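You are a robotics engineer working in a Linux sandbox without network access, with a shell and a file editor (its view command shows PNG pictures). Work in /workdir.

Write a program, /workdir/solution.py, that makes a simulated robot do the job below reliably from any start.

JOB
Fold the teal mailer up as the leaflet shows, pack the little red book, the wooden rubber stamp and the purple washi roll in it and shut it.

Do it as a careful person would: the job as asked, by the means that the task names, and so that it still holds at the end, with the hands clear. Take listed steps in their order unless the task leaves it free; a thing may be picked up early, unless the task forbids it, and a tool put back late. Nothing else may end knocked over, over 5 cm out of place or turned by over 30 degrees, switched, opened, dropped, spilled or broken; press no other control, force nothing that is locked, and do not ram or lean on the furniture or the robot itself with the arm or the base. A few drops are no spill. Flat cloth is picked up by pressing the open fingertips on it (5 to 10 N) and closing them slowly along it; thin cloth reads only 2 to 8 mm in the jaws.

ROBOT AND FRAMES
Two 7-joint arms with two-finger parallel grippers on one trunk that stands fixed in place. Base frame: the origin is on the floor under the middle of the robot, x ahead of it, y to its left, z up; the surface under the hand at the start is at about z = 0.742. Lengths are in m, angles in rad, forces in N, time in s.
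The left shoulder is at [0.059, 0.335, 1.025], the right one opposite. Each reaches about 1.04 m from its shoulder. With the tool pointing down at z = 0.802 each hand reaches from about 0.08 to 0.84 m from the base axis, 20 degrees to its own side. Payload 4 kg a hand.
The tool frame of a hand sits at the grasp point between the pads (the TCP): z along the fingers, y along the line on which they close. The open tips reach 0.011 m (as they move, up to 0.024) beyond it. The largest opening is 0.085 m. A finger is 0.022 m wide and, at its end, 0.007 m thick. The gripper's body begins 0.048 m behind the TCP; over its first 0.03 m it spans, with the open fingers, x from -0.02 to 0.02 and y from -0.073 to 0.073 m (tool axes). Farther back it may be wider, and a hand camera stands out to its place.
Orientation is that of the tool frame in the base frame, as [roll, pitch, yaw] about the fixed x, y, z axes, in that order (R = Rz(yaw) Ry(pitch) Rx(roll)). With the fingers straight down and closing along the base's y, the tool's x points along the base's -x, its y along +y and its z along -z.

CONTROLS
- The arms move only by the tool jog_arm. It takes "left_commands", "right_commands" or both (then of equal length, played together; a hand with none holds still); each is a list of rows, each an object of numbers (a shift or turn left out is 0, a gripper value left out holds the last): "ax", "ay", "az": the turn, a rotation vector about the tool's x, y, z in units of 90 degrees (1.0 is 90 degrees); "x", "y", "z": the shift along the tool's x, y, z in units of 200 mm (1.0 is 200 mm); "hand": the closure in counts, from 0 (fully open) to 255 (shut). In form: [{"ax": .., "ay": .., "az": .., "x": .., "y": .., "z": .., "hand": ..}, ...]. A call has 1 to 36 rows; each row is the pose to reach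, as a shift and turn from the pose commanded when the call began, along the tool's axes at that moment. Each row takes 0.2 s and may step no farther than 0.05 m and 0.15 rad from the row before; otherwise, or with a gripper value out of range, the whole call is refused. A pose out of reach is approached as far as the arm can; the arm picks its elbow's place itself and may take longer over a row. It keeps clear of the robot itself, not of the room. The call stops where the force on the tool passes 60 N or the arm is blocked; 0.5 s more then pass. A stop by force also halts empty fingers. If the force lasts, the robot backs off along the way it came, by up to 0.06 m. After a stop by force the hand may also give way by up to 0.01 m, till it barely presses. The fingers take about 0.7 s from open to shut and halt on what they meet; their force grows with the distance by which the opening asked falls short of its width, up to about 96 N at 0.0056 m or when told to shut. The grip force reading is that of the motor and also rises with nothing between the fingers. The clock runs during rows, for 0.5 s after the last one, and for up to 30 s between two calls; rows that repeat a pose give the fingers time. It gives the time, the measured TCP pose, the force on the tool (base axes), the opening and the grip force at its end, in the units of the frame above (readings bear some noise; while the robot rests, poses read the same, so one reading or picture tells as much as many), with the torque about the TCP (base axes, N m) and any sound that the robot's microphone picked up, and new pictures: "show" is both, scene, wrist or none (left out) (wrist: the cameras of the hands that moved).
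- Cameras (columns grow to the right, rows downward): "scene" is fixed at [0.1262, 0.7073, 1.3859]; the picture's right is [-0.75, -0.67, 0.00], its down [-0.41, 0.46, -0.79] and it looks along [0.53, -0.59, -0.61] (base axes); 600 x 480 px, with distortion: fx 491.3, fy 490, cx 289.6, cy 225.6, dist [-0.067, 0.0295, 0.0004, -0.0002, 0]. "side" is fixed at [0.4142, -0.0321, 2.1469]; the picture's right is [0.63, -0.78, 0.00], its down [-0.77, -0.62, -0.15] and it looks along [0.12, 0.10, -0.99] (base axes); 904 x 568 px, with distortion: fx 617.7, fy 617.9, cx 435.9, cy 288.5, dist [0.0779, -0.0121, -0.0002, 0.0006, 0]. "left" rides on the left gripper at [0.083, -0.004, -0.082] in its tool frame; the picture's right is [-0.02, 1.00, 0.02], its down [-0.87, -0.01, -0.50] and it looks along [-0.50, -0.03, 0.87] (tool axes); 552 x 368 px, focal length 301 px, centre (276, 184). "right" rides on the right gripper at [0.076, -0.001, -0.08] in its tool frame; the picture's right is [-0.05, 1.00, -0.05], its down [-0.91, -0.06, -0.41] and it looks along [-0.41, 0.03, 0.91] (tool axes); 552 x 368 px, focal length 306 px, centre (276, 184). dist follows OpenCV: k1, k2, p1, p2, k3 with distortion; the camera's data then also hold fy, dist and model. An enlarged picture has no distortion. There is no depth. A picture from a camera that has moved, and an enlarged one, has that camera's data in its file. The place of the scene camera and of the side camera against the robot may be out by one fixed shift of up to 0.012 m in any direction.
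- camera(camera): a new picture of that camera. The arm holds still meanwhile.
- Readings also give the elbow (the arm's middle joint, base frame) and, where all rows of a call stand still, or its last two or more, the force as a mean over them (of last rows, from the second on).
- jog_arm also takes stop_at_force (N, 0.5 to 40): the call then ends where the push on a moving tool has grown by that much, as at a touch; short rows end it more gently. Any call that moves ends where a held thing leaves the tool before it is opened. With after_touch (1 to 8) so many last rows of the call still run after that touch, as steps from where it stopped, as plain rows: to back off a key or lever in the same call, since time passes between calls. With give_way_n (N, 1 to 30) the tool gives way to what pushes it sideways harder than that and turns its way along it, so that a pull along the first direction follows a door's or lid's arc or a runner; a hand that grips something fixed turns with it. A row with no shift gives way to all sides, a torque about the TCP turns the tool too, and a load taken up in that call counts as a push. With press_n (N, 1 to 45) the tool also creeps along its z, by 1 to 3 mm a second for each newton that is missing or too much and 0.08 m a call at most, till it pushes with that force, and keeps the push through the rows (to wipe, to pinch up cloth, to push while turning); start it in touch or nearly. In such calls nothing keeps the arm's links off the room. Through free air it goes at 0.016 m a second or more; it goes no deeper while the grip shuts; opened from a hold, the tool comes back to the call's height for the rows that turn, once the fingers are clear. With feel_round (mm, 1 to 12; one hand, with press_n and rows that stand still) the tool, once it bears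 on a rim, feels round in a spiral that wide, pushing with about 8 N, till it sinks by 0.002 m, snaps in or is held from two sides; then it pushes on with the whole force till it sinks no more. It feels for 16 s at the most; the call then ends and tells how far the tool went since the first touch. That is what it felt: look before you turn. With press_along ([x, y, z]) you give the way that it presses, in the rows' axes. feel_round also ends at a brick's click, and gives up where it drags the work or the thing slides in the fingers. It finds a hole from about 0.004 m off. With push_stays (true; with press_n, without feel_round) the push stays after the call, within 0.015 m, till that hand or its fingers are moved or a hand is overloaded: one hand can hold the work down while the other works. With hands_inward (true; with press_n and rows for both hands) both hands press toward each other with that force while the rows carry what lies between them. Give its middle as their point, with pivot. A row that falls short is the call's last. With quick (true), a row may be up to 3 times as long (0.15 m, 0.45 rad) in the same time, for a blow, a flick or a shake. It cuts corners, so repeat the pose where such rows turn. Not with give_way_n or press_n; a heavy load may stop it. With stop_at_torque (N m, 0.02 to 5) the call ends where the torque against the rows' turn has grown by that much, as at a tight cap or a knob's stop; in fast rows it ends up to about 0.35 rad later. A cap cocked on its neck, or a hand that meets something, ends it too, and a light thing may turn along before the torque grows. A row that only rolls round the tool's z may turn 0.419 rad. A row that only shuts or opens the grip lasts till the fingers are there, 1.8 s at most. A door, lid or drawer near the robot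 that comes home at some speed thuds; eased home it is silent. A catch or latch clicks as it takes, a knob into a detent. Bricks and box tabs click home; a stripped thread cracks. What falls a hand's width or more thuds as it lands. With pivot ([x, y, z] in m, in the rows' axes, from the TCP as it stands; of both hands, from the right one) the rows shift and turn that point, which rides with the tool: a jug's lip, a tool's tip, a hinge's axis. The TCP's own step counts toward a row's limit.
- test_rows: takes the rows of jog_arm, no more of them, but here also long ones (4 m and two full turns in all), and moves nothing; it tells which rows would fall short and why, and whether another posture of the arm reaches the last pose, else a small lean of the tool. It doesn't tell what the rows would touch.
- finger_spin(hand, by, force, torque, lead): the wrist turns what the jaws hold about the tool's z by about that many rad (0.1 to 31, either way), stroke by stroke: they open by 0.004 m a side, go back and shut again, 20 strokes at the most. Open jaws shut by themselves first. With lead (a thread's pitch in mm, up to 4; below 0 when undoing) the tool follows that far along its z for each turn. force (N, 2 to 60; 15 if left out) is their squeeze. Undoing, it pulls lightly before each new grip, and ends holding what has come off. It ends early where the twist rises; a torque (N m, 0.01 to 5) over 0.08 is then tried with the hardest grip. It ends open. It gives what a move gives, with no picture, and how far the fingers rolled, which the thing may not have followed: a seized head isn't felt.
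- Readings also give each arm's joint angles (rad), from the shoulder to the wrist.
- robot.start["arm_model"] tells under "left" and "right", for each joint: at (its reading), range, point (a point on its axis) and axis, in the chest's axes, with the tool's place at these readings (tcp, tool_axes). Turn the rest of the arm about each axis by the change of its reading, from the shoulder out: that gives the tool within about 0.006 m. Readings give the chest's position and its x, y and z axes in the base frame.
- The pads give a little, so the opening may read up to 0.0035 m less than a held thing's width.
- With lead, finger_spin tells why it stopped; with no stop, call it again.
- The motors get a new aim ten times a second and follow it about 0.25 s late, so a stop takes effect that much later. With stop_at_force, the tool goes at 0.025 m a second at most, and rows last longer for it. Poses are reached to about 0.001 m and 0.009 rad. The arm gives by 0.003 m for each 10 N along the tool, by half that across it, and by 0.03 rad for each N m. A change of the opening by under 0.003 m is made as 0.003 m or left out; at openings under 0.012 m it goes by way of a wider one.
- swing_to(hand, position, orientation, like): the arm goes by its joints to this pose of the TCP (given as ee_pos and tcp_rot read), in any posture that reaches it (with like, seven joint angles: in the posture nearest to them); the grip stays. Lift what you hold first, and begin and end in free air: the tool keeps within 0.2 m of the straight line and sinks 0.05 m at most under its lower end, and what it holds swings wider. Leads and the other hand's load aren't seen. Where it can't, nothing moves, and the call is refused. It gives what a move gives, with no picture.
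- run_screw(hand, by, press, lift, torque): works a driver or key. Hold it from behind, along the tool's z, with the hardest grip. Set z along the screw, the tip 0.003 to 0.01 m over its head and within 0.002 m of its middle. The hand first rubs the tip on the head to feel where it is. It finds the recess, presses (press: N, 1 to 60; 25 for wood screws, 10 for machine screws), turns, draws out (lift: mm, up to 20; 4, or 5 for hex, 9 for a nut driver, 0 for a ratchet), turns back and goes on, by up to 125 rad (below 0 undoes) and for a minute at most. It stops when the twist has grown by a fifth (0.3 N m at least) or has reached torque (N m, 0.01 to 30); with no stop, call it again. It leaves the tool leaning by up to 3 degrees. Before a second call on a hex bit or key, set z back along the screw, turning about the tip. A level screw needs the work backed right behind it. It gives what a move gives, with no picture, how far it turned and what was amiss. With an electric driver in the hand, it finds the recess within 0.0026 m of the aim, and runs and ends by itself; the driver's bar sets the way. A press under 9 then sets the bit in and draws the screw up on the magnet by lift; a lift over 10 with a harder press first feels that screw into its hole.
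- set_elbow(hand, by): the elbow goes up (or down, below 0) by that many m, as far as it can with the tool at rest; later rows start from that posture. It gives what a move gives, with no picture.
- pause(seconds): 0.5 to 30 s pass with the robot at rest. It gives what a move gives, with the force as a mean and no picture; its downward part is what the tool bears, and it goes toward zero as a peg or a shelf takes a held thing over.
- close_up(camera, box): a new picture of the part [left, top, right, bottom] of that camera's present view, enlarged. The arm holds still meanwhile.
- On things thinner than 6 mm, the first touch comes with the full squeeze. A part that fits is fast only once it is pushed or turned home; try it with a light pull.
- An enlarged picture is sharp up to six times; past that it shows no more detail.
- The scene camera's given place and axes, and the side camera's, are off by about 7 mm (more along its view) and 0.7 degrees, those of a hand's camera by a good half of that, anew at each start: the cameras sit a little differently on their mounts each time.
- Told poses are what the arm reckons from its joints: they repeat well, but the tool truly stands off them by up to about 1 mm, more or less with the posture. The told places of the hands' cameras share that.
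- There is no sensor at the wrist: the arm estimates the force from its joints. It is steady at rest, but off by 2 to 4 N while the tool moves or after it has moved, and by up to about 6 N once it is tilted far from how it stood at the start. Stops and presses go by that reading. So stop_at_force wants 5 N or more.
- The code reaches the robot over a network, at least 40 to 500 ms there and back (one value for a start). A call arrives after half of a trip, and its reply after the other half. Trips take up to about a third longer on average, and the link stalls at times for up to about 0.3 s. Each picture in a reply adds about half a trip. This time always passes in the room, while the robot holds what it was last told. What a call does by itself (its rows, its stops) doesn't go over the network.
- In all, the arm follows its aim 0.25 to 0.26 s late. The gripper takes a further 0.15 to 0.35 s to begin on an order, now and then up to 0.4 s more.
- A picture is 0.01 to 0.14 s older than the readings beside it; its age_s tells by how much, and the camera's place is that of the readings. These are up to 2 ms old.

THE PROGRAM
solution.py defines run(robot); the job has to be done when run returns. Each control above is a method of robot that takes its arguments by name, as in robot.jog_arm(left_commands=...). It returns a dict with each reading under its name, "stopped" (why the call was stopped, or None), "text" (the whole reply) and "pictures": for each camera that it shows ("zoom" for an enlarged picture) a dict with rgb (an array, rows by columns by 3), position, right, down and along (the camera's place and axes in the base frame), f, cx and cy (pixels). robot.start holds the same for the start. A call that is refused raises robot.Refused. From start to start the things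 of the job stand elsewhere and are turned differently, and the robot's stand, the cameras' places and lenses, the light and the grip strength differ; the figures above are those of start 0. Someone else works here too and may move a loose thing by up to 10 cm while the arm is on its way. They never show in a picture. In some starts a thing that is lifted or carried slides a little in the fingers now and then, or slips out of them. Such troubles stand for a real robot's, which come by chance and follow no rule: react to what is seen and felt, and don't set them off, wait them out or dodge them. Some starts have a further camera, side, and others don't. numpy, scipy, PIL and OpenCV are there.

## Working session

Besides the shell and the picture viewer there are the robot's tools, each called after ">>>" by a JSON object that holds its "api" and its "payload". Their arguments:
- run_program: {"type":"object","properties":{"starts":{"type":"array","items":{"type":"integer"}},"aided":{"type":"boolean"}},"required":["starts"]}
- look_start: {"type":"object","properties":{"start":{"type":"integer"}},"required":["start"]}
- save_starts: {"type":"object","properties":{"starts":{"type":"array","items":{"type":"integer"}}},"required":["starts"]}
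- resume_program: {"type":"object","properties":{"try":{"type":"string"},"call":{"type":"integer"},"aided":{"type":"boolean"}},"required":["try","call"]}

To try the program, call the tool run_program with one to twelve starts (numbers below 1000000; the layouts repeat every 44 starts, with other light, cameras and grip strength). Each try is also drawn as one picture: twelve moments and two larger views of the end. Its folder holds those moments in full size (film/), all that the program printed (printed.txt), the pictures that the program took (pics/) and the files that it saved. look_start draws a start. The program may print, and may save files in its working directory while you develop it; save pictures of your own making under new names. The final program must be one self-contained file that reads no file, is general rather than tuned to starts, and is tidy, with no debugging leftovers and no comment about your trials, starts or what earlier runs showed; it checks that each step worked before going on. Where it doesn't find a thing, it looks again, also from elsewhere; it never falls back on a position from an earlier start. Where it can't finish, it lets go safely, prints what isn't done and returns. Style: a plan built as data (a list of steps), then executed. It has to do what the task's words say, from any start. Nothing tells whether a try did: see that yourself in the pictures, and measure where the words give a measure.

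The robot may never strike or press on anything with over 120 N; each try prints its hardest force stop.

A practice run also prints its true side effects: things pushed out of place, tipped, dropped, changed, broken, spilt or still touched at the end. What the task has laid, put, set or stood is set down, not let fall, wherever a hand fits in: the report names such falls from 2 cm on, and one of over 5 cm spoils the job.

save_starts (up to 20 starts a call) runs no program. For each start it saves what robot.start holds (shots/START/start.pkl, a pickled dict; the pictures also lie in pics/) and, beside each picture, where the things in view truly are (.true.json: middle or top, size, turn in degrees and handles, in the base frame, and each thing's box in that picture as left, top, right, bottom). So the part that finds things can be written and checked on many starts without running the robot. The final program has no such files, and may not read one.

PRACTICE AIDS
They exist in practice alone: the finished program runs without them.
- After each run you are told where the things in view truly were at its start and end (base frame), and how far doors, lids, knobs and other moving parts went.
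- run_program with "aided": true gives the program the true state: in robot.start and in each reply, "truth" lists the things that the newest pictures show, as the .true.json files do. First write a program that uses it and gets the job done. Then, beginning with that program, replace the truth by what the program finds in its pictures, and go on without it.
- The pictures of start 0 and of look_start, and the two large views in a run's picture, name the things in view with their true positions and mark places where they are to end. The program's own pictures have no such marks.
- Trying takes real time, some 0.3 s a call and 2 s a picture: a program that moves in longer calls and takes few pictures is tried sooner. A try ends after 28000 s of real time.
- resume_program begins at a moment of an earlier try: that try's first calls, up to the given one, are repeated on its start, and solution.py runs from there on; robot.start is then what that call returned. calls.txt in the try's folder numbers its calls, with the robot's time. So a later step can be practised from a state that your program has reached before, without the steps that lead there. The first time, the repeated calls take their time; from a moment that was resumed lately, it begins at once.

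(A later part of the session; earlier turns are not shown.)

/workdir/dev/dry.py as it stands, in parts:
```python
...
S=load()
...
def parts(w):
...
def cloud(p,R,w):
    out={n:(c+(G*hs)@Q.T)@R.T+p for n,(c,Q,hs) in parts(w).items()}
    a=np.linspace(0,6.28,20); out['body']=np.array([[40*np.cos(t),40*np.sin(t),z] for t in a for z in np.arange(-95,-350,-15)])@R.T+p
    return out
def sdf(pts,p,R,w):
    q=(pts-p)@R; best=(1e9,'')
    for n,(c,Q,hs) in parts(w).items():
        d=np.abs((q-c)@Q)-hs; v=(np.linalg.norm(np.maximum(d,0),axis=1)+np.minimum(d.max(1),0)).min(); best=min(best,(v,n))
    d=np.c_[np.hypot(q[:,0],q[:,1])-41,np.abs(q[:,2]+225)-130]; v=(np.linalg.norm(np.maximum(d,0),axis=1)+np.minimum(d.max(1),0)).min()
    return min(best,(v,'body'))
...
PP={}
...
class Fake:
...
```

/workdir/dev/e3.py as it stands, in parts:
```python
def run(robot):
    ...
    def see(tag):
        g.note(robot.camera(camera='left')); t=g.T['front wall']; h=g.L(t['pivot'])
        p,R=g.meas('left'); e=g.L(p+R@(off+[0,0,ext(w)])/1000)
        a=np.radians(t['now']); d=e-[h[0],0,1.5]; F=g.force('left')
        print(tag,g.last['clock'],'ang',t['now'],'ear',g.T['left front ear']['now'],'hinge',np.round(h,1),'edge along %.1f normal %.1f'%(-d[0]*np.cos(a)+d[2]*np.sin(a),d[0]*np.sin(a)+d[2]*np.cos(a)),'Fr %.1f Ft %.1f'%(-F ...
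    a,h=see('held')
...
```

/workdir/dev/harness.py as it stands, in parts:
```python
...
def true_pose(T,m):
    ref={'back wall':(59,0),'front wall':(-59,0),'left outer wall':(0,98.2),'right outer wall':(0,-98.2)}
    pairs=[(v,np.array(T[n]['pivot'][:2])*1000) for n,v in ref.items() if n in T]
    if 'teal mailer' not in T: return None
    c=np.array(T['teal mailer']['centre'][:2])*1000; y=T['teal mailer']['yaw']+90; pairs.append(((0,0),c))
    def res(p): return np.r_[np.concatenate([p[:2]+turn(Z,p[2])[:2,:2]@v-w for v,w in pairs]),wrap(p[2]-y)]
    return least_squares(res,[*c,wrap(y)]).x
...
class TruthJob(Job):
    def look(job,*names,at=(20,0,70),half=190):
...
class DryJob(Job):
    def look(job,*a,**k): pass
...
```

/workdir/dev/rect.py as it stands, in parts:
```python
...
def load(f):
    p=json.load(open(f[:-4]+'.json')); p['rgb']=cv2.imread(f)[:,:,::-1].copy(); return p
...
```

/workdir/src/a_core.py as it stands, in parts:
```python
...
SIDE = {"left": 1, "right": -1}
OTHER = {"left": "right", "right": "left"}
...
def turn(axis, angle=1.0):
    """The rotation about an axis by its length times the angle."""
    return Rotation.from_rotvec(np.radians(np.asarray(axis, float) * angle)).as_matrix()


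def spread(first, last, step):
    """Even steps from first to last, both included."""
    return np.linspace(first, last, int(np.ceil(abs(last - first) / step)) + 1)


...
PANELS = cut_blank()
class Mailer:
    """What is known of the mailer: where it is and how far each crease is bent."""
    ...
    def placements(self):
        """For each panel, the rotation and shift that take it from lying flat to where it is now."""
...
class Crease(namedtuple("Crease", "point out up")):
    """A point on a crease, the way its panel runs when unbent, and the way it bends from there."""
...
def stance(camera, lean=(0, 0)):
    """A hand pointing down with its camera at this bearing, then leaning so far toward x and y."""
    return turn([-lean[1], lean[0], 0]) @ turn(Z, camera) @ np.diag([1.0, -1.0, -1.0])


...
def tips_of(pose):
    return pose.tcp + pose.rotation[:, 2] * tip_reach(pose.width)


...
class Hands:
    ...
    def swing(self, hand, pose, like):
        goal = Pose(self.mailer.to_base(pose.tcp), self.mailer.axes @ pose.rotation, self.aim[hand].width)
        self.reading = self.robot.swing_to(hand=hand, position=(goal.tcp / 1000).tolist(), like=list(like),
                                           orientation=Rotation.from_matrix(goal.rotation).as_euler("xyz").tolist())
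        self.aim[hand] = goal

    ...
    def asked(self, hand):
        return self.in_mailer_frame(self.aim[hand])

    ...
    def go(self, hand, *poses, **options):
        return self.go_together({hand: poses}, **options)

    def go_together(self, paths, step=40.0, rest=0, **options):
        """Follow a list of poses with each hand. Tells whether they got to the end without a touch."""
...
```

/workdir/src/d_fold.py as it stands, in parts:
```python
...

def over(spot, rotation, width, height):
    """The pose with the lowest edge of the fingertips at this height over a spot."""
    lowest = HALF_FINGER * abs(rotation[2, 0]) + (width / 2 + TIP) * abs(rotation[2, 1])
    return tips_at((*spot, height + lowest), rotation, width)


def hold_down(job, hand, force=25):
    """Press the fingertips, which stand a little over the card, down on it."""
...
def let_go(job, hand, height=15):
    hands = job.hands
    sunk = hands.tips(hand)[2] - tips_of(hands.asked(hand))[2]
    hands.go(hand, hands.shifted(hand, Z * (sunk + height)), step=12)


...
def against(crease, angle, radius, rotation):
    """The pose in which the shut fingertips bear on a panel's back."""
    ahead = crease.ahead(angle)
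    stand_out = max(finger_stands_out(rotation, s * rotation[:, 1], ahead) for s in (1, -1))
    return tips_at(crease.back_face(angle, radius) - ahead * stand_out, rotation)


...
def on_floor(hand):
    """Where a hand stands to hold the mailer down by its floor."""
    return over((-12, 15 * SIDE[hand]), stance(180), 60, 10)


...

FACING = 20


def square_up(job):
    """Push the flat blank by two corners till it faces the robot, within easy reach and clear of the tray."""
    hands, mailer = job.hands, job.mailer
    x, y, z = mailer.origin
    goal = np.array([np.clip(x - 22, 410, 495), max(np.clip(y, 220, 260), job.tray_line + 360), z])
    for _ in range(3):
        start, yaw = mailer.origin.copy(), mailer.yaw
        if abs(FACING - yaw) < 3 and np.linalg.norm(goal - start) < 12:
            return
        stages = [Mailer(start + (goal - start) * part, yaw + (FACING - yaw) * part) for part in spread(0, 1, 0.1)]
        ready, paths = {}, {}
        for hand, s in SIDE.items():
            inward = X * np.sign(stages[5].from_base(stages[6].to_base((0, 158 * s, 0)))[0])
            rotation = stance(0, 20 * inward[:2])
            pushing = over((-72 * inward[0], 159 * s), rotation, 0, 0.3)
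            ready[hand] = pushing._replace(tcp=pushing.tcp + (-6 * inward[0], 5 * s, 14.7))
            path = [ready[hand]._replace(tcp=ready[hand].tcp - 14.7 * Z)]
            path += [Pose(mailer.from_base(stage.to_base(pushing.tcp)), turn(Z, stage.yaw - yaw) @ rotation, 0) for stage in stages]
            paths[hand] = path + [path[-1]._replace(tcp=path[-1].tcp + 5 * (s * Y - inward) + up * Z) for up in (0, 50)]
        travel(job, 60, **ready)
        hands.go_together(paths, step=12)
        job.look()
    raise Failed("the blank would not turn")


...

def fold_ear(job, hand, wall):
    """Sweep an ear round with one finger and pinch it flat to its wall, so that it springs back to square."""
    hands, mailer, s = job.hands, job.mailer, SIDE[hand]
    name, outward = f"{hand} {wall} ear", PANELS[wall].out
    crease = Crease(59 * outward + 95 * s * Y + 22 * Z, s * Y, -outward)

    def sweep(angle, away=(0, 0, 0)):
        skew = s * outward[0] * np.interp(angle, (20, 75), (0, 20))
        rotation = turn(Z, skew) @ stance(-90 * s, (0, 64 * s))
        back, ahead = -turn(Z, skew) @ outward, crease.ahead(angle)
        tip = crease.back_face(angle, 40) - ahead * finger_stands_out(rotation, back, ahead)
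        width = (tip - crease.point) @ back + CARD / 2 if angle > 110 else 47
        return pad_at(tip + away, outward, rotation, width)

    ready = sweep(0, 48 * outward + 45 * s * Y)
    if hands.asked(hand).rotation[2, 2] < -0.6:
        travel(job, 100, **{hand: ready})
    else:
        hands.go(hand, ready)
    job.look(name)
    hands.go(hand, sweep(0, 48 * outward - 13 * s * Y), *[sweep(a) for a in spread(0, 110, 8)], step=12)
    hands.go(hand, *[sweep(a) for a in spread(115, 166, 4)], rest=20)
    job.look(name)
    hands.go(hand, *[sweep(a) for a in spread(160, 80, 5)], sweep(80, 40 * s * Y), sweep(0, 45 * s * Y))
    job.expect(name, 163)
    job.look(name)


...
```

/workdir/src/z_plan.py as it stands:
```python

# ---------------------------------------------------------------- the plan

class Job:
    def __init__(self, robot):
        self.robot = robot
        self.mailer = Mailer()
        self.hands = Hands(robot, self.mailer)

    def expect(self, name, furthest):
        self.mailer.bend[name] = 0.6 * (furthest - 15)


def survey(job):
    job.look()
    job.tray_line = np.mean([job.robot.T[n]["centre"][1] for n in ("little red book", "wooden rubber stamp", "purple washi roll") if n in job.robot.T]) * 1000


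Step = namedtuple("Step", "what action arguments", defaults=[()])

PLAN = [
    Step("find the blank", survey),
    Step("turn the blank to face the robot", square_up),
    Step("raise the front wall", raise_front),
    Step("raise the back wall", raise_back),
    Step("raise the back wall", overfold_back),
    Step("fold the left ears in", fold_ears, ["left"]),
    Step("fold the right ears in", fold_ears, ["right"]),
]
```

```bash
cd /workdir && cat dev/rect.py; python3 - <<'E'
import json,glob,sys,numpy as np,cv2
sys.path.insert(0,'dev')
import rect
for s in range(20):
    T={}
    for f in glob.glob(f'/workdir/shots/{s}/pics/000_*.true.json'):
        T.update({t['name']:t for t in json.load(open(f))['things']})
    m=T.get('teal mailer'); b=T.get('order board')
    print(s,m['centre'][:2],(m['yaw']+90+180)%360-180, b and (b['centre'][:2],b.get('yaw')), [T[n]['centre'][:2] for n in ("little red book","wooden rubber stamp","purple washi roll") if n in T])
E
```

```text
import sys,json,cv2,numpy as np
sys.path.insert(0,'/workdir/dev')
from lib import *
def load(f):
    p=json.load(open(f[:-4]+'.json')); p['rgb']=cv2.imread(f)[:,:,::-1].copy(); return p
def rectify(pic,o,ex,ey,xr,yr,s,grid=10,lab=20):
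    xs=np.arange(xr[0],xr[1],1/s); ys=np.arange(yr[0],yr[1],1/s)
    P=np.array(o)+xs[None,:,None]/1000*ex+ys[:,None,None]/1000*ey
    uv=(project(pic,P)-0.5).astype(np.float32)
    im=cv2.remap(pic['rgb'][:,:,::-1].copy(),uv[...,0],uv[...,1],cv2.INTER_CUBIC)
    im=((im/255)**0.6*255).astype(np.uint8)
    ov=im.copy()
    for x in range(xr[0],xr[1]):
        if x%grid==0: cv2.line(ov,(int((x-xr[0])*s),0),(int((x-xr[0])*s),9999),(0,0,255) if x%50==0 else (255,0,0),1)
    for y in range(yr[0],yr[1]):
        if y%grid==0: cv2.line(ov,(0,int((y-yr[0])*s)),(9999,int((y-yr[0])*s)),(0,0,255) if y%50==0 else (255,0,0),1)
    im=cv2.addWeighted(im,0.75,ov,0.25,0)
    for x in range(xr[0],xr[1]):
        if x%lab==0: cv2.putText(im,str(x),(int((x-xr[0])*s)-10,12),0,0.4,(0,0,255),1)
    for y in range(yr[0],yr[1]):
        if y%lab==0: cv2.putText(im,str(y),(0,int((y-yr[0])*s)+4),0,0.4,(0,0,255),1)
    return im
0 [0.489, 0.172] 8.0 None [[0.691, -0.164], [0.609, -0.157], [0.526, -0.159]]
1 [0.36, 0.229] -4.0 ([0.536, -0.122], -84.0) [[0.622, -0.112], [0.436, -0.136], [0.531, -0.139]]
2 [0.419, 0.356] 43.0 ([0.568, -0.068], -87.0) [[0.657, -0.078], [0.58, -0.057], [0.468, -0.072]]
3 [0.447, 0.3] -25.0 ([0.491, -0.119], -88.0) [[0.57, -0.097], [0.481, -0.113], [0.397, -0.117]]
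4 [0.499, 0.203] -26.0 ([0.454, -0.226], -92.0) [[0.529, -0.239], [0.439, -0.234], [0.37, -0.235]]
5 [0.394, 0.298] -20.0 ([0.445, -0.152], -93.0) [[0.528, -0.17], [0.442, -0.129], [0.344, -0.139]]
6 [0.488, 0.225] 0.0 ([0.553, -0.229], -94.0) [[0.645, -0.223], [0.557, -0.21], [0.483, -0.219]]
7 [0.412, 0.214] 13.0 ([0.439, -0.217], -94.0) [[0.519, -0.209], [0.43, -0.226], [0.345, -0.231]]
8 [0.394, 0.217] 9.0 ([0.563, -0.173], -87.0) [[0.635, -0.159], [0.552, -0.196], [0.479, -0.192]]
9 [0.42, 0.274] 29.0 ([0.457, -0.151], -85.0) [[0.546, -0.142], [0.436, -0.144], [0.368, -0.183]]
10 [0.549, 0.338] -30.0 ([0.533, -0.063], -89.0) [[0.617, -0.069], [0.54, -0.074], [0.43, -0.046]]
11 [0.436, 0.256] 32.0 ([0.452, -0.217], -88.0) [[0.542, -0.22], [0.461, -0.191], [0.369, -0.2]]
12 [0.499, 0.275] 36.0 ([0.48, -0.196], -97.0) [[0.536, -0.2], [0.47, -0.193], [0.409, -0.179]]
13 [0.49, 0.216] -4.0 ([0.546, -0.199], -91.0) [[0.613, -0.203], [0.537, -0.206], [0.471, -0.174]]
14 [0.502, 0.198] 15.0 ([0.504, -0.238], -87.0) [[0.587, -0.233], [0.43, -0.217], [0.5, -0.249]]
15 [0.433, 0.219] -23.0 ([0.409, -0.196], -89.0) [[0.491, -0.195], [0.404, -0.219], [0.323, -0.184]]
16 [0.496, 0.224] -5.0 ([0.565, -0.174], -80.0) [[0.649, -0.167], [0.567, -0.193], [0.487, -0.179]]
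17 [0.342, 0.246] -9.0 ([0.407, -0.154], -88.0) [[0.489, -0.152], [0.403, -0.179], [0.338, -0.152]]
18 [0.576, 0.203] -24.0 ([0.587, -0.19], -94.0) [[0.661, -0.212], [0.589, -0.181], [0.515, -0.177]]
19 [0.447, 0.197] -11.0 ([0.432, -0.212], -93.0) [[0.518, -0.193], [0.434, -0.196], [0.362, -0.186]]
```

```bash
cd /workdir && cat > dev/find.py <<'E'
"""quick stance scoring: kin(hand,pose) -> margins over extreme origins; clear(pose,bend,skip) -> clearance"""
import sys; sys.path.insert(0,'/workdir/dev')
from dry import *
ORIG=[(410,220),(410,295),(510,220),(470,300)]
_f=Fake(); _a=_f.arm['left']; L1=np.linalg.norm(_a.P[3]-_a.P[1]); L2=np.linalg.norm(_a.P[5]-_a.P[3]); WR=np.linalg.norm(_a.t-_a.P[5])
def arm(hand,pose,o,yaw=20):
    s=S.SIDE[hand]; A=S.turn(S.Z,yaw); R=A@pose.rotation; p=A@pose.tcp+[*o,742]; sh=np.array([59,335*s,1025.]); w=p-R[:,2]*WR; d=np.linalg.norm(w-sh); n=(w-sh)/d
    a=(L1**2-L2**2+d*d)/(2*d); h=np.sqrt(max(L1**2-a*a,0)); u=np.array([0,0.3*s,1]); u=u-n*(u@n); u/=np.linalg.norm(u); e=sh+a*n+h*u; f=(w-e)/np.linalg.norm(w-e)
    j6=np.arccos(f@R[:,2]); i=-f@R; j7=np.arctan2(i[1],-i[0])
    return d,j6,j7,(sh,e,w,p,R)
def kin(hand,poses,yaw=20,orig=None):
    """reach margin mm, near margin mm, j6 min, j6 max, j7 max"""
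    v=np.array([[arm(hand,p,o,yaw)[:3] for p in poses] for o in orig or ORIG]); j7=np.abs(np.unwrap(v[...,2],axis=1)).max()
    return round(732-v[...,0].max()),round(v[...,0].min()-262),round(v[...,1].min(),2),round(v[...,1].max(),2),round(j7,2)
def kin_ok(k): return k[0]>=0 and k[1]>=0 and k[2]>0.2 and k[3]<2.0 and k[4]<2.85
def points(bend):
    m=S.Mailer(); m.bend.update(bend); pl=m.placements(); return {n:(PP[n]@pl[n][0].T+pl[n][1]) for n in PP}
def clear(pose,pts,touch=()):
    """least clearance of the hand to the panels (pads may touch those named) and to the table"""
    P=parts(pose.width); best=(1e9,'')
    for name,c in pts.items():
        q=(c-pose.tcp)@pose.rotation; q=q[(q[:,2]<50)&(abs(q[:,1])<105)&(q[:,0]>-80)&(q[:,0]<125)]
        if not len(q): continue
        for n,(c0,Q,hs) in P.items():
            if name in touch and n.startswith(('pad','back')): continue
            d=np.abs((q-c0)@Q)-hs; v=(np.linalg.norm(np.maximum(d,0),axis=1)+np.minimum(d.max(1),0)).min()-1.5; best=min(best,(round(v),n+'/'+name))
        d=np.c_[np.hypot(q[:,0],q[:,1])-41,np.abs(q[:,2]+225)-130]; v=(np.linalg.norm(np.maximum(d,0),axis=1)+np.minimum(d.max(1),0)).min()-1.5; best=min(best,(round(v),'body/'+name))
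    for n,(c0,Q,hs) in P.items():
        if not n.startswith(('pad','back')): best=min(best,(round((pose.tcp+pose.rotation@c0)[2]-np.abs((pose.rotation@Q)[2])@hs),n+'/table'))
    return best
def apart(a,b): return round(sdf(np.vstack(list(cloud(*a).values()))[::2],*b)[0])
E
cat > /tmp/f1.py <<'E'
import sys; sys.path.insert(0,'/workdir/dev')
from find import *
import itertools
X,Y,Z=np.eye(3)
wall=sys.argv[1]; out=S.PANELS[wall].out; name=f'left {wall} ear'
hold=S.over((0,-35),S.stance(180,(-15,0)),40,3)
for angs in ((-35,0,45),(90,130,162)):
    pts={a:points({'front':88 if wall=='back' or a<100 else 82,'back':88 if wall=='front' or a<100 else 80,'left front ear':-41,'left back ear':-30 if wall=='back' else 90,name:a}) for a in angs}
    pts={a:{n:c for n,c in p.items() if not n.startswith('right')} for a,p in pts.items()}
    res=[]
    for cam,lx,ly in itertools.product(range(-30,136,15),range(-40,31,10),range(0,61,10)):
        if np.hypot(lx,ly)>62: continue
        P={h:[S.against(S.Crease(59*out+95*s*Y+22*Z,s*Y,-out),a,42,S.stance(cam*s,(lx,ly*s))) for a in angs] for h,s in S.SIDE.items()}
        k=[kin(h,P[h]) for h in P]
        if not all(map(kin_ok,k)): continue
        c=min(clear(p,pts[a],(name,wall,'floor','left outer')) for a,p in zip(angs,P['left']))
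        if c[0]>-8: res.append((c,apart(P['left'][-1],hold),cam,lx,ly,k))
    print(angs)
    for r in sorted(res,key=lambda r:-min(r[0][0],r[1]/2))[:9]: print(' ',str(r).replace('np.float64',''))
E
python3 /tmp/f1.py back > /tmp/o1 & python3 /tmp/f1.py front > /tmp/o2; wait; cat /tmp/o1 /tmp/o2
```

```text
(-35, 0, 45)
  ((4, 'knuckle1/left back ear'), 118, -30, -10, 60, [(240, 92, (0.88), (1.08), (2.25)), (63, 257, (0.8), (1.08), (1.7))])
  ((4, 'knuckle1/left back ear'), 118, -30, 0, 60, [(198, 130, (0.94), (1.19), (1.91)), (16, 303, (0.94), (1.36), (1.35))])
  ((4, 'link-1/left inner'), 118, -15, -10, 60, [(240, 93, (0.89), (1.08), (1.98)), (64, 258, (0.8), (1.08), (1.43))])
  ((4, 'knuckle1/left back ear'), 118, -15, 0, 60, [(199, 131, (0.94), (1.19), (1.64)), (17, 303, (0.94), (1.36), (1.09))])
  ((3, 'knuckle1/left back ear'), 116, 0, -10, 60, [(239, 93, (0.89), (1.08), (1.72)), (62, 258, (0.8), (1.08), (1.17))])
  ((3, 'knuckle1/left back ear'), 116, 0, 0, 60, [(198, 131, (0.94), (1.19), (1.38)), (15, 304, (0.94), (1.37), (0.82))])
  ((2, 'knuckle1/left back ear'), 111, -30, -20, 50, [(308, 21, (0.71), (0.84), (2.73)), (120, 200, (0.56), (0.73), (2.08))])
  ((2, 'knuckle1/left back ear'), 115, 15, -10, 60, [(239, 92, (0.89), (1.08), (1.46)), (61, 257, (0.8), (1.08), (0.91))])
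  ((2, 'knuckle1/left back ear'), 114, 15, 0, 60, [(197, 130, (0.94), (1.19), (1.12)), (14, 303, (0.94), (1.37), (0.56))])
(90, 130, 162)
  ((11, 'module/left wing'), 45, 15, -10, 50, [(342, 22, (0.64), (0.79), (1.71)), (127, 228, (0.58), (0.77), (0.85))])
  ((9, 'knuckle1/left back ear'), 45, 30, -10, 50, [(341, 22, (0.64), (0.79), (1.45)), (127, 228, (0.58), (0.77), (0.59))])
  ((6, 'link-1/left inner'), 47, 0, 0, 60, [(275, 90, (0.83), (1.06), (1.53)), (78, 283, (0.87), (1.1), (0.89))])
  ((6, 'link1/back'), 29, 135, -10, 40, [(364, 3, (0.44), (0.6), (1.01)), (121, 228, (0.45), (0.67), (2.07))])
  ((6, 'knuckle1/back'), 43, 135, -10, 50, [(341, 22, (0.64), (0.79), (0.91)), (127, 228, (0.58), (0.77), (1.73))])
  ((5, 'link-1/left inner'), 49, -15, 0, 60, [(275, 90, (0.83), (1.06), (1.79)), (77, 283, (0.87), (1.11), (1.15))])
  ((5, 'link-1/left inner'), 46, 15, 0, 60, [(275, 90, (0.83), (1.06), (1.27)), (79, 283, (0.87), (1.11), (0.63))])
  ((4, 'link-1/left inner'), 46, 15, -10, 60, [(315, 50, (0.81), (0.98), (1.68)), (124, 237, (0.74), (0.92), (1.0))])
  ((4, 'link-1/left inner'), 46, 30, -10, 60, [(314, 50, (0.81), (0.98), (1.42)), (125, 237, (0.74), (0.92), (0.74))])
(-35, 0, 45)
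  ((5, 'knuckle1/left front ear'), 110, 15, 10, 60, [(265, 58, (0.82), (1.17), (1.17)), (99, 222, (0.92), (1.25), (0.66))])
  ((4, 'knuckle1/left front ear'), 109, 15, 0, 60, [(303, 23, (0.74), (1.05), (1.52)), (146, 174, (0.79), (1.04), (1.0))])
  ((4, 'knuckle1/left front ear'), 107, 30, 0, 60, [(303, 22, (0.74), (1.05), (1.26)), (145, 174, (0.79), (1.04), (0.75))])
  ((3, 'knuckle1/left front ear'), 110, 0, 0, 60, [(303, 21, (0.74), (1.05), (1.79)), (146, 173, (0.79), (1.04), (1.27))])
  ((3, 'knuckle1/left front ear'), 111, 0, 10, 60, [(265, 56, (0.81), (1.17), (1.43)), (99, 220, (0.91), (1.25), (0.93))])
  ((3, 'link1/left front ear'), 111, 0, 30, 50, [(202, 115, (0.94), (1.36), (0.79)), (6, 316, (1.24), (1.81), (0.32))])
  ((3, 'knuckle-1/left front ear'), 107, 105, 30, 50, [(202, 114, (0.94), (1.36), (1.29)), (6, 315, (1.24), (1.81), (1.88))])
  ((2, 'knuckle1/left front ear'), 107, -30, 0, 60, [(303, 18, (0.73), (1.05), (2.33)), (145, 170, (0.79), (1.04), (1.81))])
  ((2, 'knuckle1/left front ear'), 107, -30, 10, 60, [(264, 54, (0.8), (1.17), (1.97)), (98, 218, (0.91), (1.25), (1.46))])
(90, 130, 162)
  ((6, 'link-1/left inner'), 41, 0, 0, 60, [(304, 37, (0.76), (1.02), (1.78)), (128, 236, (0.81), (1.04), (1.07))])
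  ((5, 'knuckle1/left back ear'), 36, 15, 0, 50, [(327, 13, (0.6), (0.85), (1.49)), (133, 233, (0.67), (0.93), (0.59))])
  ((4, 'link1/left back ear'), 42, 15, 0, 60, [(304, 36, (0.76), (1.02), (1.52)), (128, 236, (0.81), (1.04), (0.81))])
  ((3, 'link1/left back ear'), 41, 0, 10, 60, [(263, 79, (0.82), (1.13), (1.38)), (80, 283, (0.96), (1.26), (0.74))])
  ((2, 'knuckle1/left back ear'), 40, 30, 0, 60, [(303, 37, (0.76), (1.02), (1.25)), (128, 237, (0.81), (1.04), (0.54))])
  ((1, 'knuckle1/left back ear'), 25, 30, 0, 40, [(346, 0, (0.44), (0.69), (1.13)), (125, 241, (0.58), (0.86), (0.32))])
  ((1, 'link1/left back ear'), 37, 135, 10, 60, [(262, 79, (0.82), (1.14), (1.33)), (80, 284, (0.96), (1.26), (1.92))])
  ((0, 'link1/left back ear'), 36, 135, 10, 50, [(281, 61, (0.67), (1.0), (1.47)), (82, 284, (0.88), (1.2), (2.11))])
  ((-1, 'knuckle1/left back ear'), 36, 30, 0, 50, [(326, 14, (0.61), (0.85), (1.22)), (133, 235, (0.67), (0.93), (0.32))])
```

```bash
cd /workdir && python3 - <<'E'
s=open('src/d_fold.py').read()
s=s.replace('''def over(spot''','''def travel_round(job, **goals):
    """Up, out to the hand's own side where it has room to turn, and in and down to a pose."""
    paths = {}
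    for hand, goal in goals.items():
        raised = [pose._replace(tcp=pose.tcp + Z * max(0, 100 - tips_of(pose)[2])) for pose in (job.hands.asked(hand), goal)]
        aside = [pose._replace(tcp=pose.tcp + SIDE[hand] * Y * max(0, 240 - SIDE[hand] * pose.tcp[1])) for pose in raised]
        paths[hand] = [raised[0], *aside, raised[1], goal]
    job.hands.go_together(paths)


def over(spot''',1)
s=s.replace('over((-12, 15 * SIDE[hand]), stance(180), 60, 10)','over((5, 33 * SIDE[hand]), stance(180, (-17, 0)), 40, 10)')
a=s.index('def fold_ear(')
s=s[:a]+'''def at_ear(hand, wall, angle, radius=44):
    """The pose in which the side of the shut fingers bears on an ear, low down."""
    s, outward = SIDE[hand], PANELS[wall].out
    crease = Crease(59 * outward + 95 * s * Y + 27 * Z, s * Y, -outward)
    return against(crease, angle, radius, stance(12 * s, (-3 - 7 * outward[0], 54 * s)))


def fold_ear(job, hand, wall):
    """Sweep an ear round till it lies against its wall, so that it springs back to square."""
    hands, name = job.hands, f"{hand} {wall} ear"
    way = [(-35, 90), (-62, 56), *[(a, np.interp(a, (60, 120), (44, 40))) for a in spread(-48, 176, 8)]]
    hands.go(hand, *[at_ear(hand, wall, *place) for place in way], step=20, rest=18)
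    job.look(name)
    way = [*[(a, 40) for a in spread(166, 76, 10)], (30, 90)]
    hands.go(hand, *[at_ear(hand, wall, *place) for place in way])
    job.expect(name, 163)
    job.look(name)


def fold_ears(job, hand):
    holder = OTHER[hand]
    let_go(job, "right")
    travel_round(job, **{holder: on_floor(holder), hand: at_ear(hand, "back", -35, 110)})
    hold_down(job, holder, 30)
    job.look()
    fold_ear(job, hand, "back")
    fold_ear(job, hand, "front")
'''
open('src/d_fold.py','w').write(s)
E
dev/b2; python3 dev/dry.py 476 219 20 5 6; sed -i 's/"410 210 20" "410 320 17" "505 215 18" "470 310 20"/"405 212 22" "410 300 18" "512 215 22" "470 305 22"/g' dev/d4; dev/d4 2 6
```

```text
5 fold the left ears in
  t=136.9 r n= 3 right outer:3(pad-1@0) right top:0(pad-1@0) right inner:0(pad-1@0)
  t=150.6 r n= 4 floor:-2(pad1@1)
  t=151.9 r n= 2 floor:0(pad1@0)
  t=160.0 l n=36 left back ear:-5(pad1@11) back:2(inner1@32) lid:3(link1@32) left wing:0(body@32)
  t=163.9 l n=15 back:2(inner1@0) lid:3(link1@0) left back ear:3(inner1@0) left wing:0(body@0)
  t=175.3 l n=36 LIMIT (0.17, 'lj4') short 0 left front ear:-5(pad-1@18)
  t=180.6 l n=22 left front ear:-7(link-1@3) front:-3(inner-1@3)
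  t=183.9 l n=12 front:3(inner-1@0) left front ear:-2(link-1@0)
6 fold the right ears in
  t=185.4 r n= 3 floor:0(pad1@0)
  t=193.5 l+r n=36 LIMIT (0.17, 'lj4') short 0
  t=195.8 l+r n= 7 left front ear:1(link1@6)
  t=197.5 l n= 4 j6=0.07 floor:-2(pad1@1) left front ear:-3(link1@1)
  t=198.8 l n= 2 j6=0.01 floor:0(pad1@0) left front ear:-2(link1@0)
  t=206.9 r n=36 right back ear:-5(pad-1@11) back:2(inner-1@32) lid:3(link-1@32) right wing:0(body@32)
  t=210.8 r n=15 back:2(inner-1@0) lid:3(link-1@0) right back ear:3(inner-1@0) right wing:0(body@0)
  t=222.2 r n=36 right front ear:-5(pad1@18)
  t=227.5 r n=22 right front ear:-7(link1@3) front:-3(inner1@3)
  t=230.8 r n=12 front:3(inner1@0) right front ear:-2(link1@0)
time 230.8
-- 405 212 22
  t=160.0 l n=36 LIMIT (0.12, 'lj4') short 0
  t=163.9 l n=15 LIMIT (0.15, 'lj4') short 0
  t=167.2 l n=12 LIMIT (0.11, 'lj4') short 0
  t=175.3 l n=36 LIMIT (0.0, 'lj4') short 15
  t=180.6 l n=22 LIMIT (0.1, 'lj4') short 0
  t=183.9 l n=12 LIMIT (0.12, 'lj4') short 0
  t=193.5 l+r n=36 LIMIT (0.0, 'lj4') short 22
  t=195.8 l+r n= 7 LIMIT (0.03, 'lj4') short 0
  t=197.5 l n= 4 LIMIT (0.11, 'lj4') short 0
  t=198.8 l n= 2 LIMIT (0.11, 'lj4') short 0
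-- 410 300 18
  t=193.5 l+r n=36 LIMIT (0.1, 'lj4') short 0
  t=195.8 l+r n= 7 LIMIT (0.06, 'lj4') short 0
  t=197.5 l n= 4 LIMIT (0.05, 'lj4') short 0
  t=198.8 l n= 2 LIMIT (0.05, 'lj4') short 0
-- 512 215 22
-- 470 305 22
  t=193.5 l+r n=36 LIMIT (0.18, 'lj7') short 0
  t=195.8 l+r n= 7 j6=0.00
  t=197.5 l n= 4 j6=0.03
  t=198.8 l n= 2 j6=0.13
```

```bash
cd /workdir && python3 - <<'E'
import pickle,numpy as np
np.set_printoptions(precision=1,suppress=True,linewidth=200)
for s in (0,1,2,3,5,9,10,12,17,18):
    p=pickle.load(open(f'shots/{s}/start.pkl','rb'))
    print(s,*[(np.round(np.array(p[h+'_ee_pos'])*1000).astype(int).tolist(),np.round(p[h+'_joint angles'],1).tolist()) for h in ('left','right')])
print(p['arm_model']['left']['range'])
E
```

```text
0 ([503, 206, 1008], [-0.2, 0.5, -0.7, 1.5, 0.3, 1.3, 2.6]) ([485, -246, 1053], [-0.5, 0.6, -1.3, 1.4, 0.6, 1.5, 2.4])
1 ([494, 333, 1015], [-0.7, 0.5, -1.0, 1.5, 0.5, 1.3, 2.7]) ([508, -193, 982], [-0.2, 0.6, -0.9, 1.5, 0.4, 1.3, 2.5])
2 ([476, 459, 1085], [0.3, 0.4, 0.9, 1.4, -0.3, 1.5, -2.6]) ([532, -112, 1012], [0.2, 0.6, -0.5, 1.2, 0.2, 1.4, 2.5])
3 ([459, 292, 1064], [-0.7, 0.4, -1.2, 1.5, 0.4, 1.4, 2.6]) ([447, -108, 1073], [0.2, 0.4, -0.5, 1.4, 0.2, 1.5, 2.5])
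5 ([466, 277, 1082], [-0.6, 0.4, -1.2, 1.4, 0.4, 1.5, 2.6]) ([452, -81, 1077], [0.3, 0.4, -0.4, 1.3, 0.1, 1.5, 2.5])
9 ([480, 254, 1082], [-0.2, 0.3, -0.5, 1.4, 0.2, 1.5, 2.8]) ([516, -172, 1022], [-0.1, 0.5, -0.8, 1.4, 0.4, 1.4, 2.5])
10 ([433, 329, 1087], [2.1, -0.6, 1.4, 1.6, 0.6, 1.6, 2.5]) ([527, -132, 1016], [0.0, 0.6, -0.7, 1.3, 0.4, 1.4, 2.5])
12 ([493, 228, 1013], [-0.3, 0.5, -0.8, 1.5, 0.3, 1.3, 2.6]) ([446, -114, 1070], [0.1, 0.4, -0.6, 1.4, 0.2, 1.4, 2.5])
17 ([471, 271, 1055], [2.4, -0.8, 1.4, 1.6, 0.8, 1.7, 2.2]) ([449, -97, 1067], [0.3, 0.4, -0.4, 1.4, 0.2, 1.4, 2.5])
18 ([496, 223, 1027], [-0.3, 0.5, -0.8, 1.5, 0.3, 1.3, 2.6]) ([511, -186, 992], [-0.2, 0.6, -0.8, 1.5, 0.4, 1.3, 2.5])
[[-3.05433, 3.05433], [-2.19911, 2.19911], [-3.05433, 3.05433], [0.03491, 2.53073], [-3.05433, 3.05433], [-2.04204, 2.04204], [-3.05433, 3.05433]]
```

```bash
cd /workdir && python3 - <<'E'
s=open('src/d_fold.py').read()
s=s.replace('''    return over((5, 33 * SIDE[hand]), stance(180, (-17, 0)), 40, 10)''','''    x, lean = (-12, 2) if hand == "left" else (5, -17)
    return over((x, 28 * SIDE[hand]), stance(180, (lean, 0)), 40, 10)''')
s=s.replace('''    return against(crease, angle, radius, stance(12 * s, (-3 - 7 * outward[0], 54 * s)))''','''    lean = np.interp(angle, (0, 120), (-5, -10) if wall == "back" else (14, 5))
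    return against(crease, angle, radius, stance(12 * s, (lean, 54 * s)))''')
s=s.replace('''np.clip(x - 22, 410, 495), max(np.clip(y, 220, 260), job.tray_line + 360), z])''','''max(425, min(x - 22, job.tray[0] - 75)), max(230, job.tray[1] + 355), z])''')
s=s.replace('''def square_up(job):''','''def stand_ready(job):
    """Bring an arm that starts in an odd posture to the usual one."""
    hands = job.hands
    for hand in SIDE:
        if np.abs(np.subtract(hands.reading[hand + "_joint angles"], USUAL_JOINTS)).max() > 1.4:
            hands.swing(hand, hands.asked(hand)._replace(rotation=stance(0)), USUAL_JOINTS[:6] + (-0.5,))


def square_up(job):''').replace('FACING = 20\n','FACING = 20\nUSUAL_JOINTS = (-0.3, 0.5, -0.8, 1.5, 0.4, 1.4, 2.5)\n')
open('src/d_fold.py','w').write(s)
s=open('src/z_plan.py').read()
s=s.replace('''    job.look()
    job.tray_line = np.mean([job.robot.T[n]["centre"][1] for n in ("little red book", "wooden rubber stamp", "purple washi roll") if n in job.robot.T]) * 1000''','''    job.look()
    job.tray = np.mean([job.robot.T[n]["centre"] for n in ("little red book", "wooden rubber stamp", "purple washi roll") if n in job.robot.T], axis=0) * 1000
    stand_ready(job)''')
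open('src/z_plan.py','w').write(s)
E
dev/b2; sed -i 's/"405 212 22" "410 300 18" "512 215 22" "470 305 22"/"415 222 22" "420 300 18" "512 225 22" "475 300 22"/g' dev/d4; dev/d4 2 6
```

```text
-- 415 222 22
  t=160.0 l n=36 LIMIT (0.16, 'lj4') short 0
  t=167.2 l n=12 LIMIT (0.16, 'lj4') short 0
  t=175.3 l n=36 LIMIT (0.15, 'lj4') short 0
  t=180.6 l n=22 HANDS (29, 'knuckle1/link1') LIMIT (0.16, 'lj4') short 0
  t=183.9 l n=12 LIMIT (0.18, 'lj4') short 0
-- 420 300 18
  t=180.6 l n=22 HANDS (29, 'knuckle1/link1')
  t=193.5 l+r n=36 LIMIT (0.14, 'lj7') short 0
-- 512 225 22
  t=180.6 l n=22 HANDS (29, 'knuckle1/link1')
  t=193.5 l+r n=36 LIMIT (0.17, 'rj4') short 128
  t=195.6 l+r n= 6 LIMIT (0.17, 'rj4') short 95
  t=206.7 r n=36 LIMIT (0.17, 'rj4') short 16
-- 475 300 22
  t=180.6 l n=22 HANDS (29, 'knuckle1/link1')
  t=193.5 l+r n=36 LIMIT (0.17, 'rj4') short 24
  t=195.6 l+r n= 6 LIMIT (0.17, 'rj4') short 24
```

```bash
cd /workdir && python3 - <<'E'
s=open('src/d_fold.py').read()
s=s.replace('(-5, -10) if wall == "back"','(-12, -10) if wall == "back"').replace('way = [(-35, 90), (-62, 56)','way = [(0, 85), (-38, 80), (-62, 56)').replace('at_ear(hand, "back", -35, 110)','at_ear(hand, "back", 15, 100)').replace('240 - SIDE[hand] * pose.tcp[1]','230 - SIDE[hand] * (pose.tcp - 60 * pose.rotation[:, 2])[1]')
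open('src/d_fold.py','w').write(s)
E
dev/b2; dev/d4 5 6 | grep -v "short 0"; python3 dev/dry.py 476 219 20 5 6 | grep "l+r"
```

```text
-- 415 222 22
-- 420 300 18
  t=181.4 l n=22 HANDS (29, 'knuckle1/link1')
-- 512 225 22
  t=181.4 l n=22 HANDS (29, 'knuckle1/link1')
-- 475 300 22
  t=181.4 l n=22 HANDS (29, 'knuckle1/link1')
```

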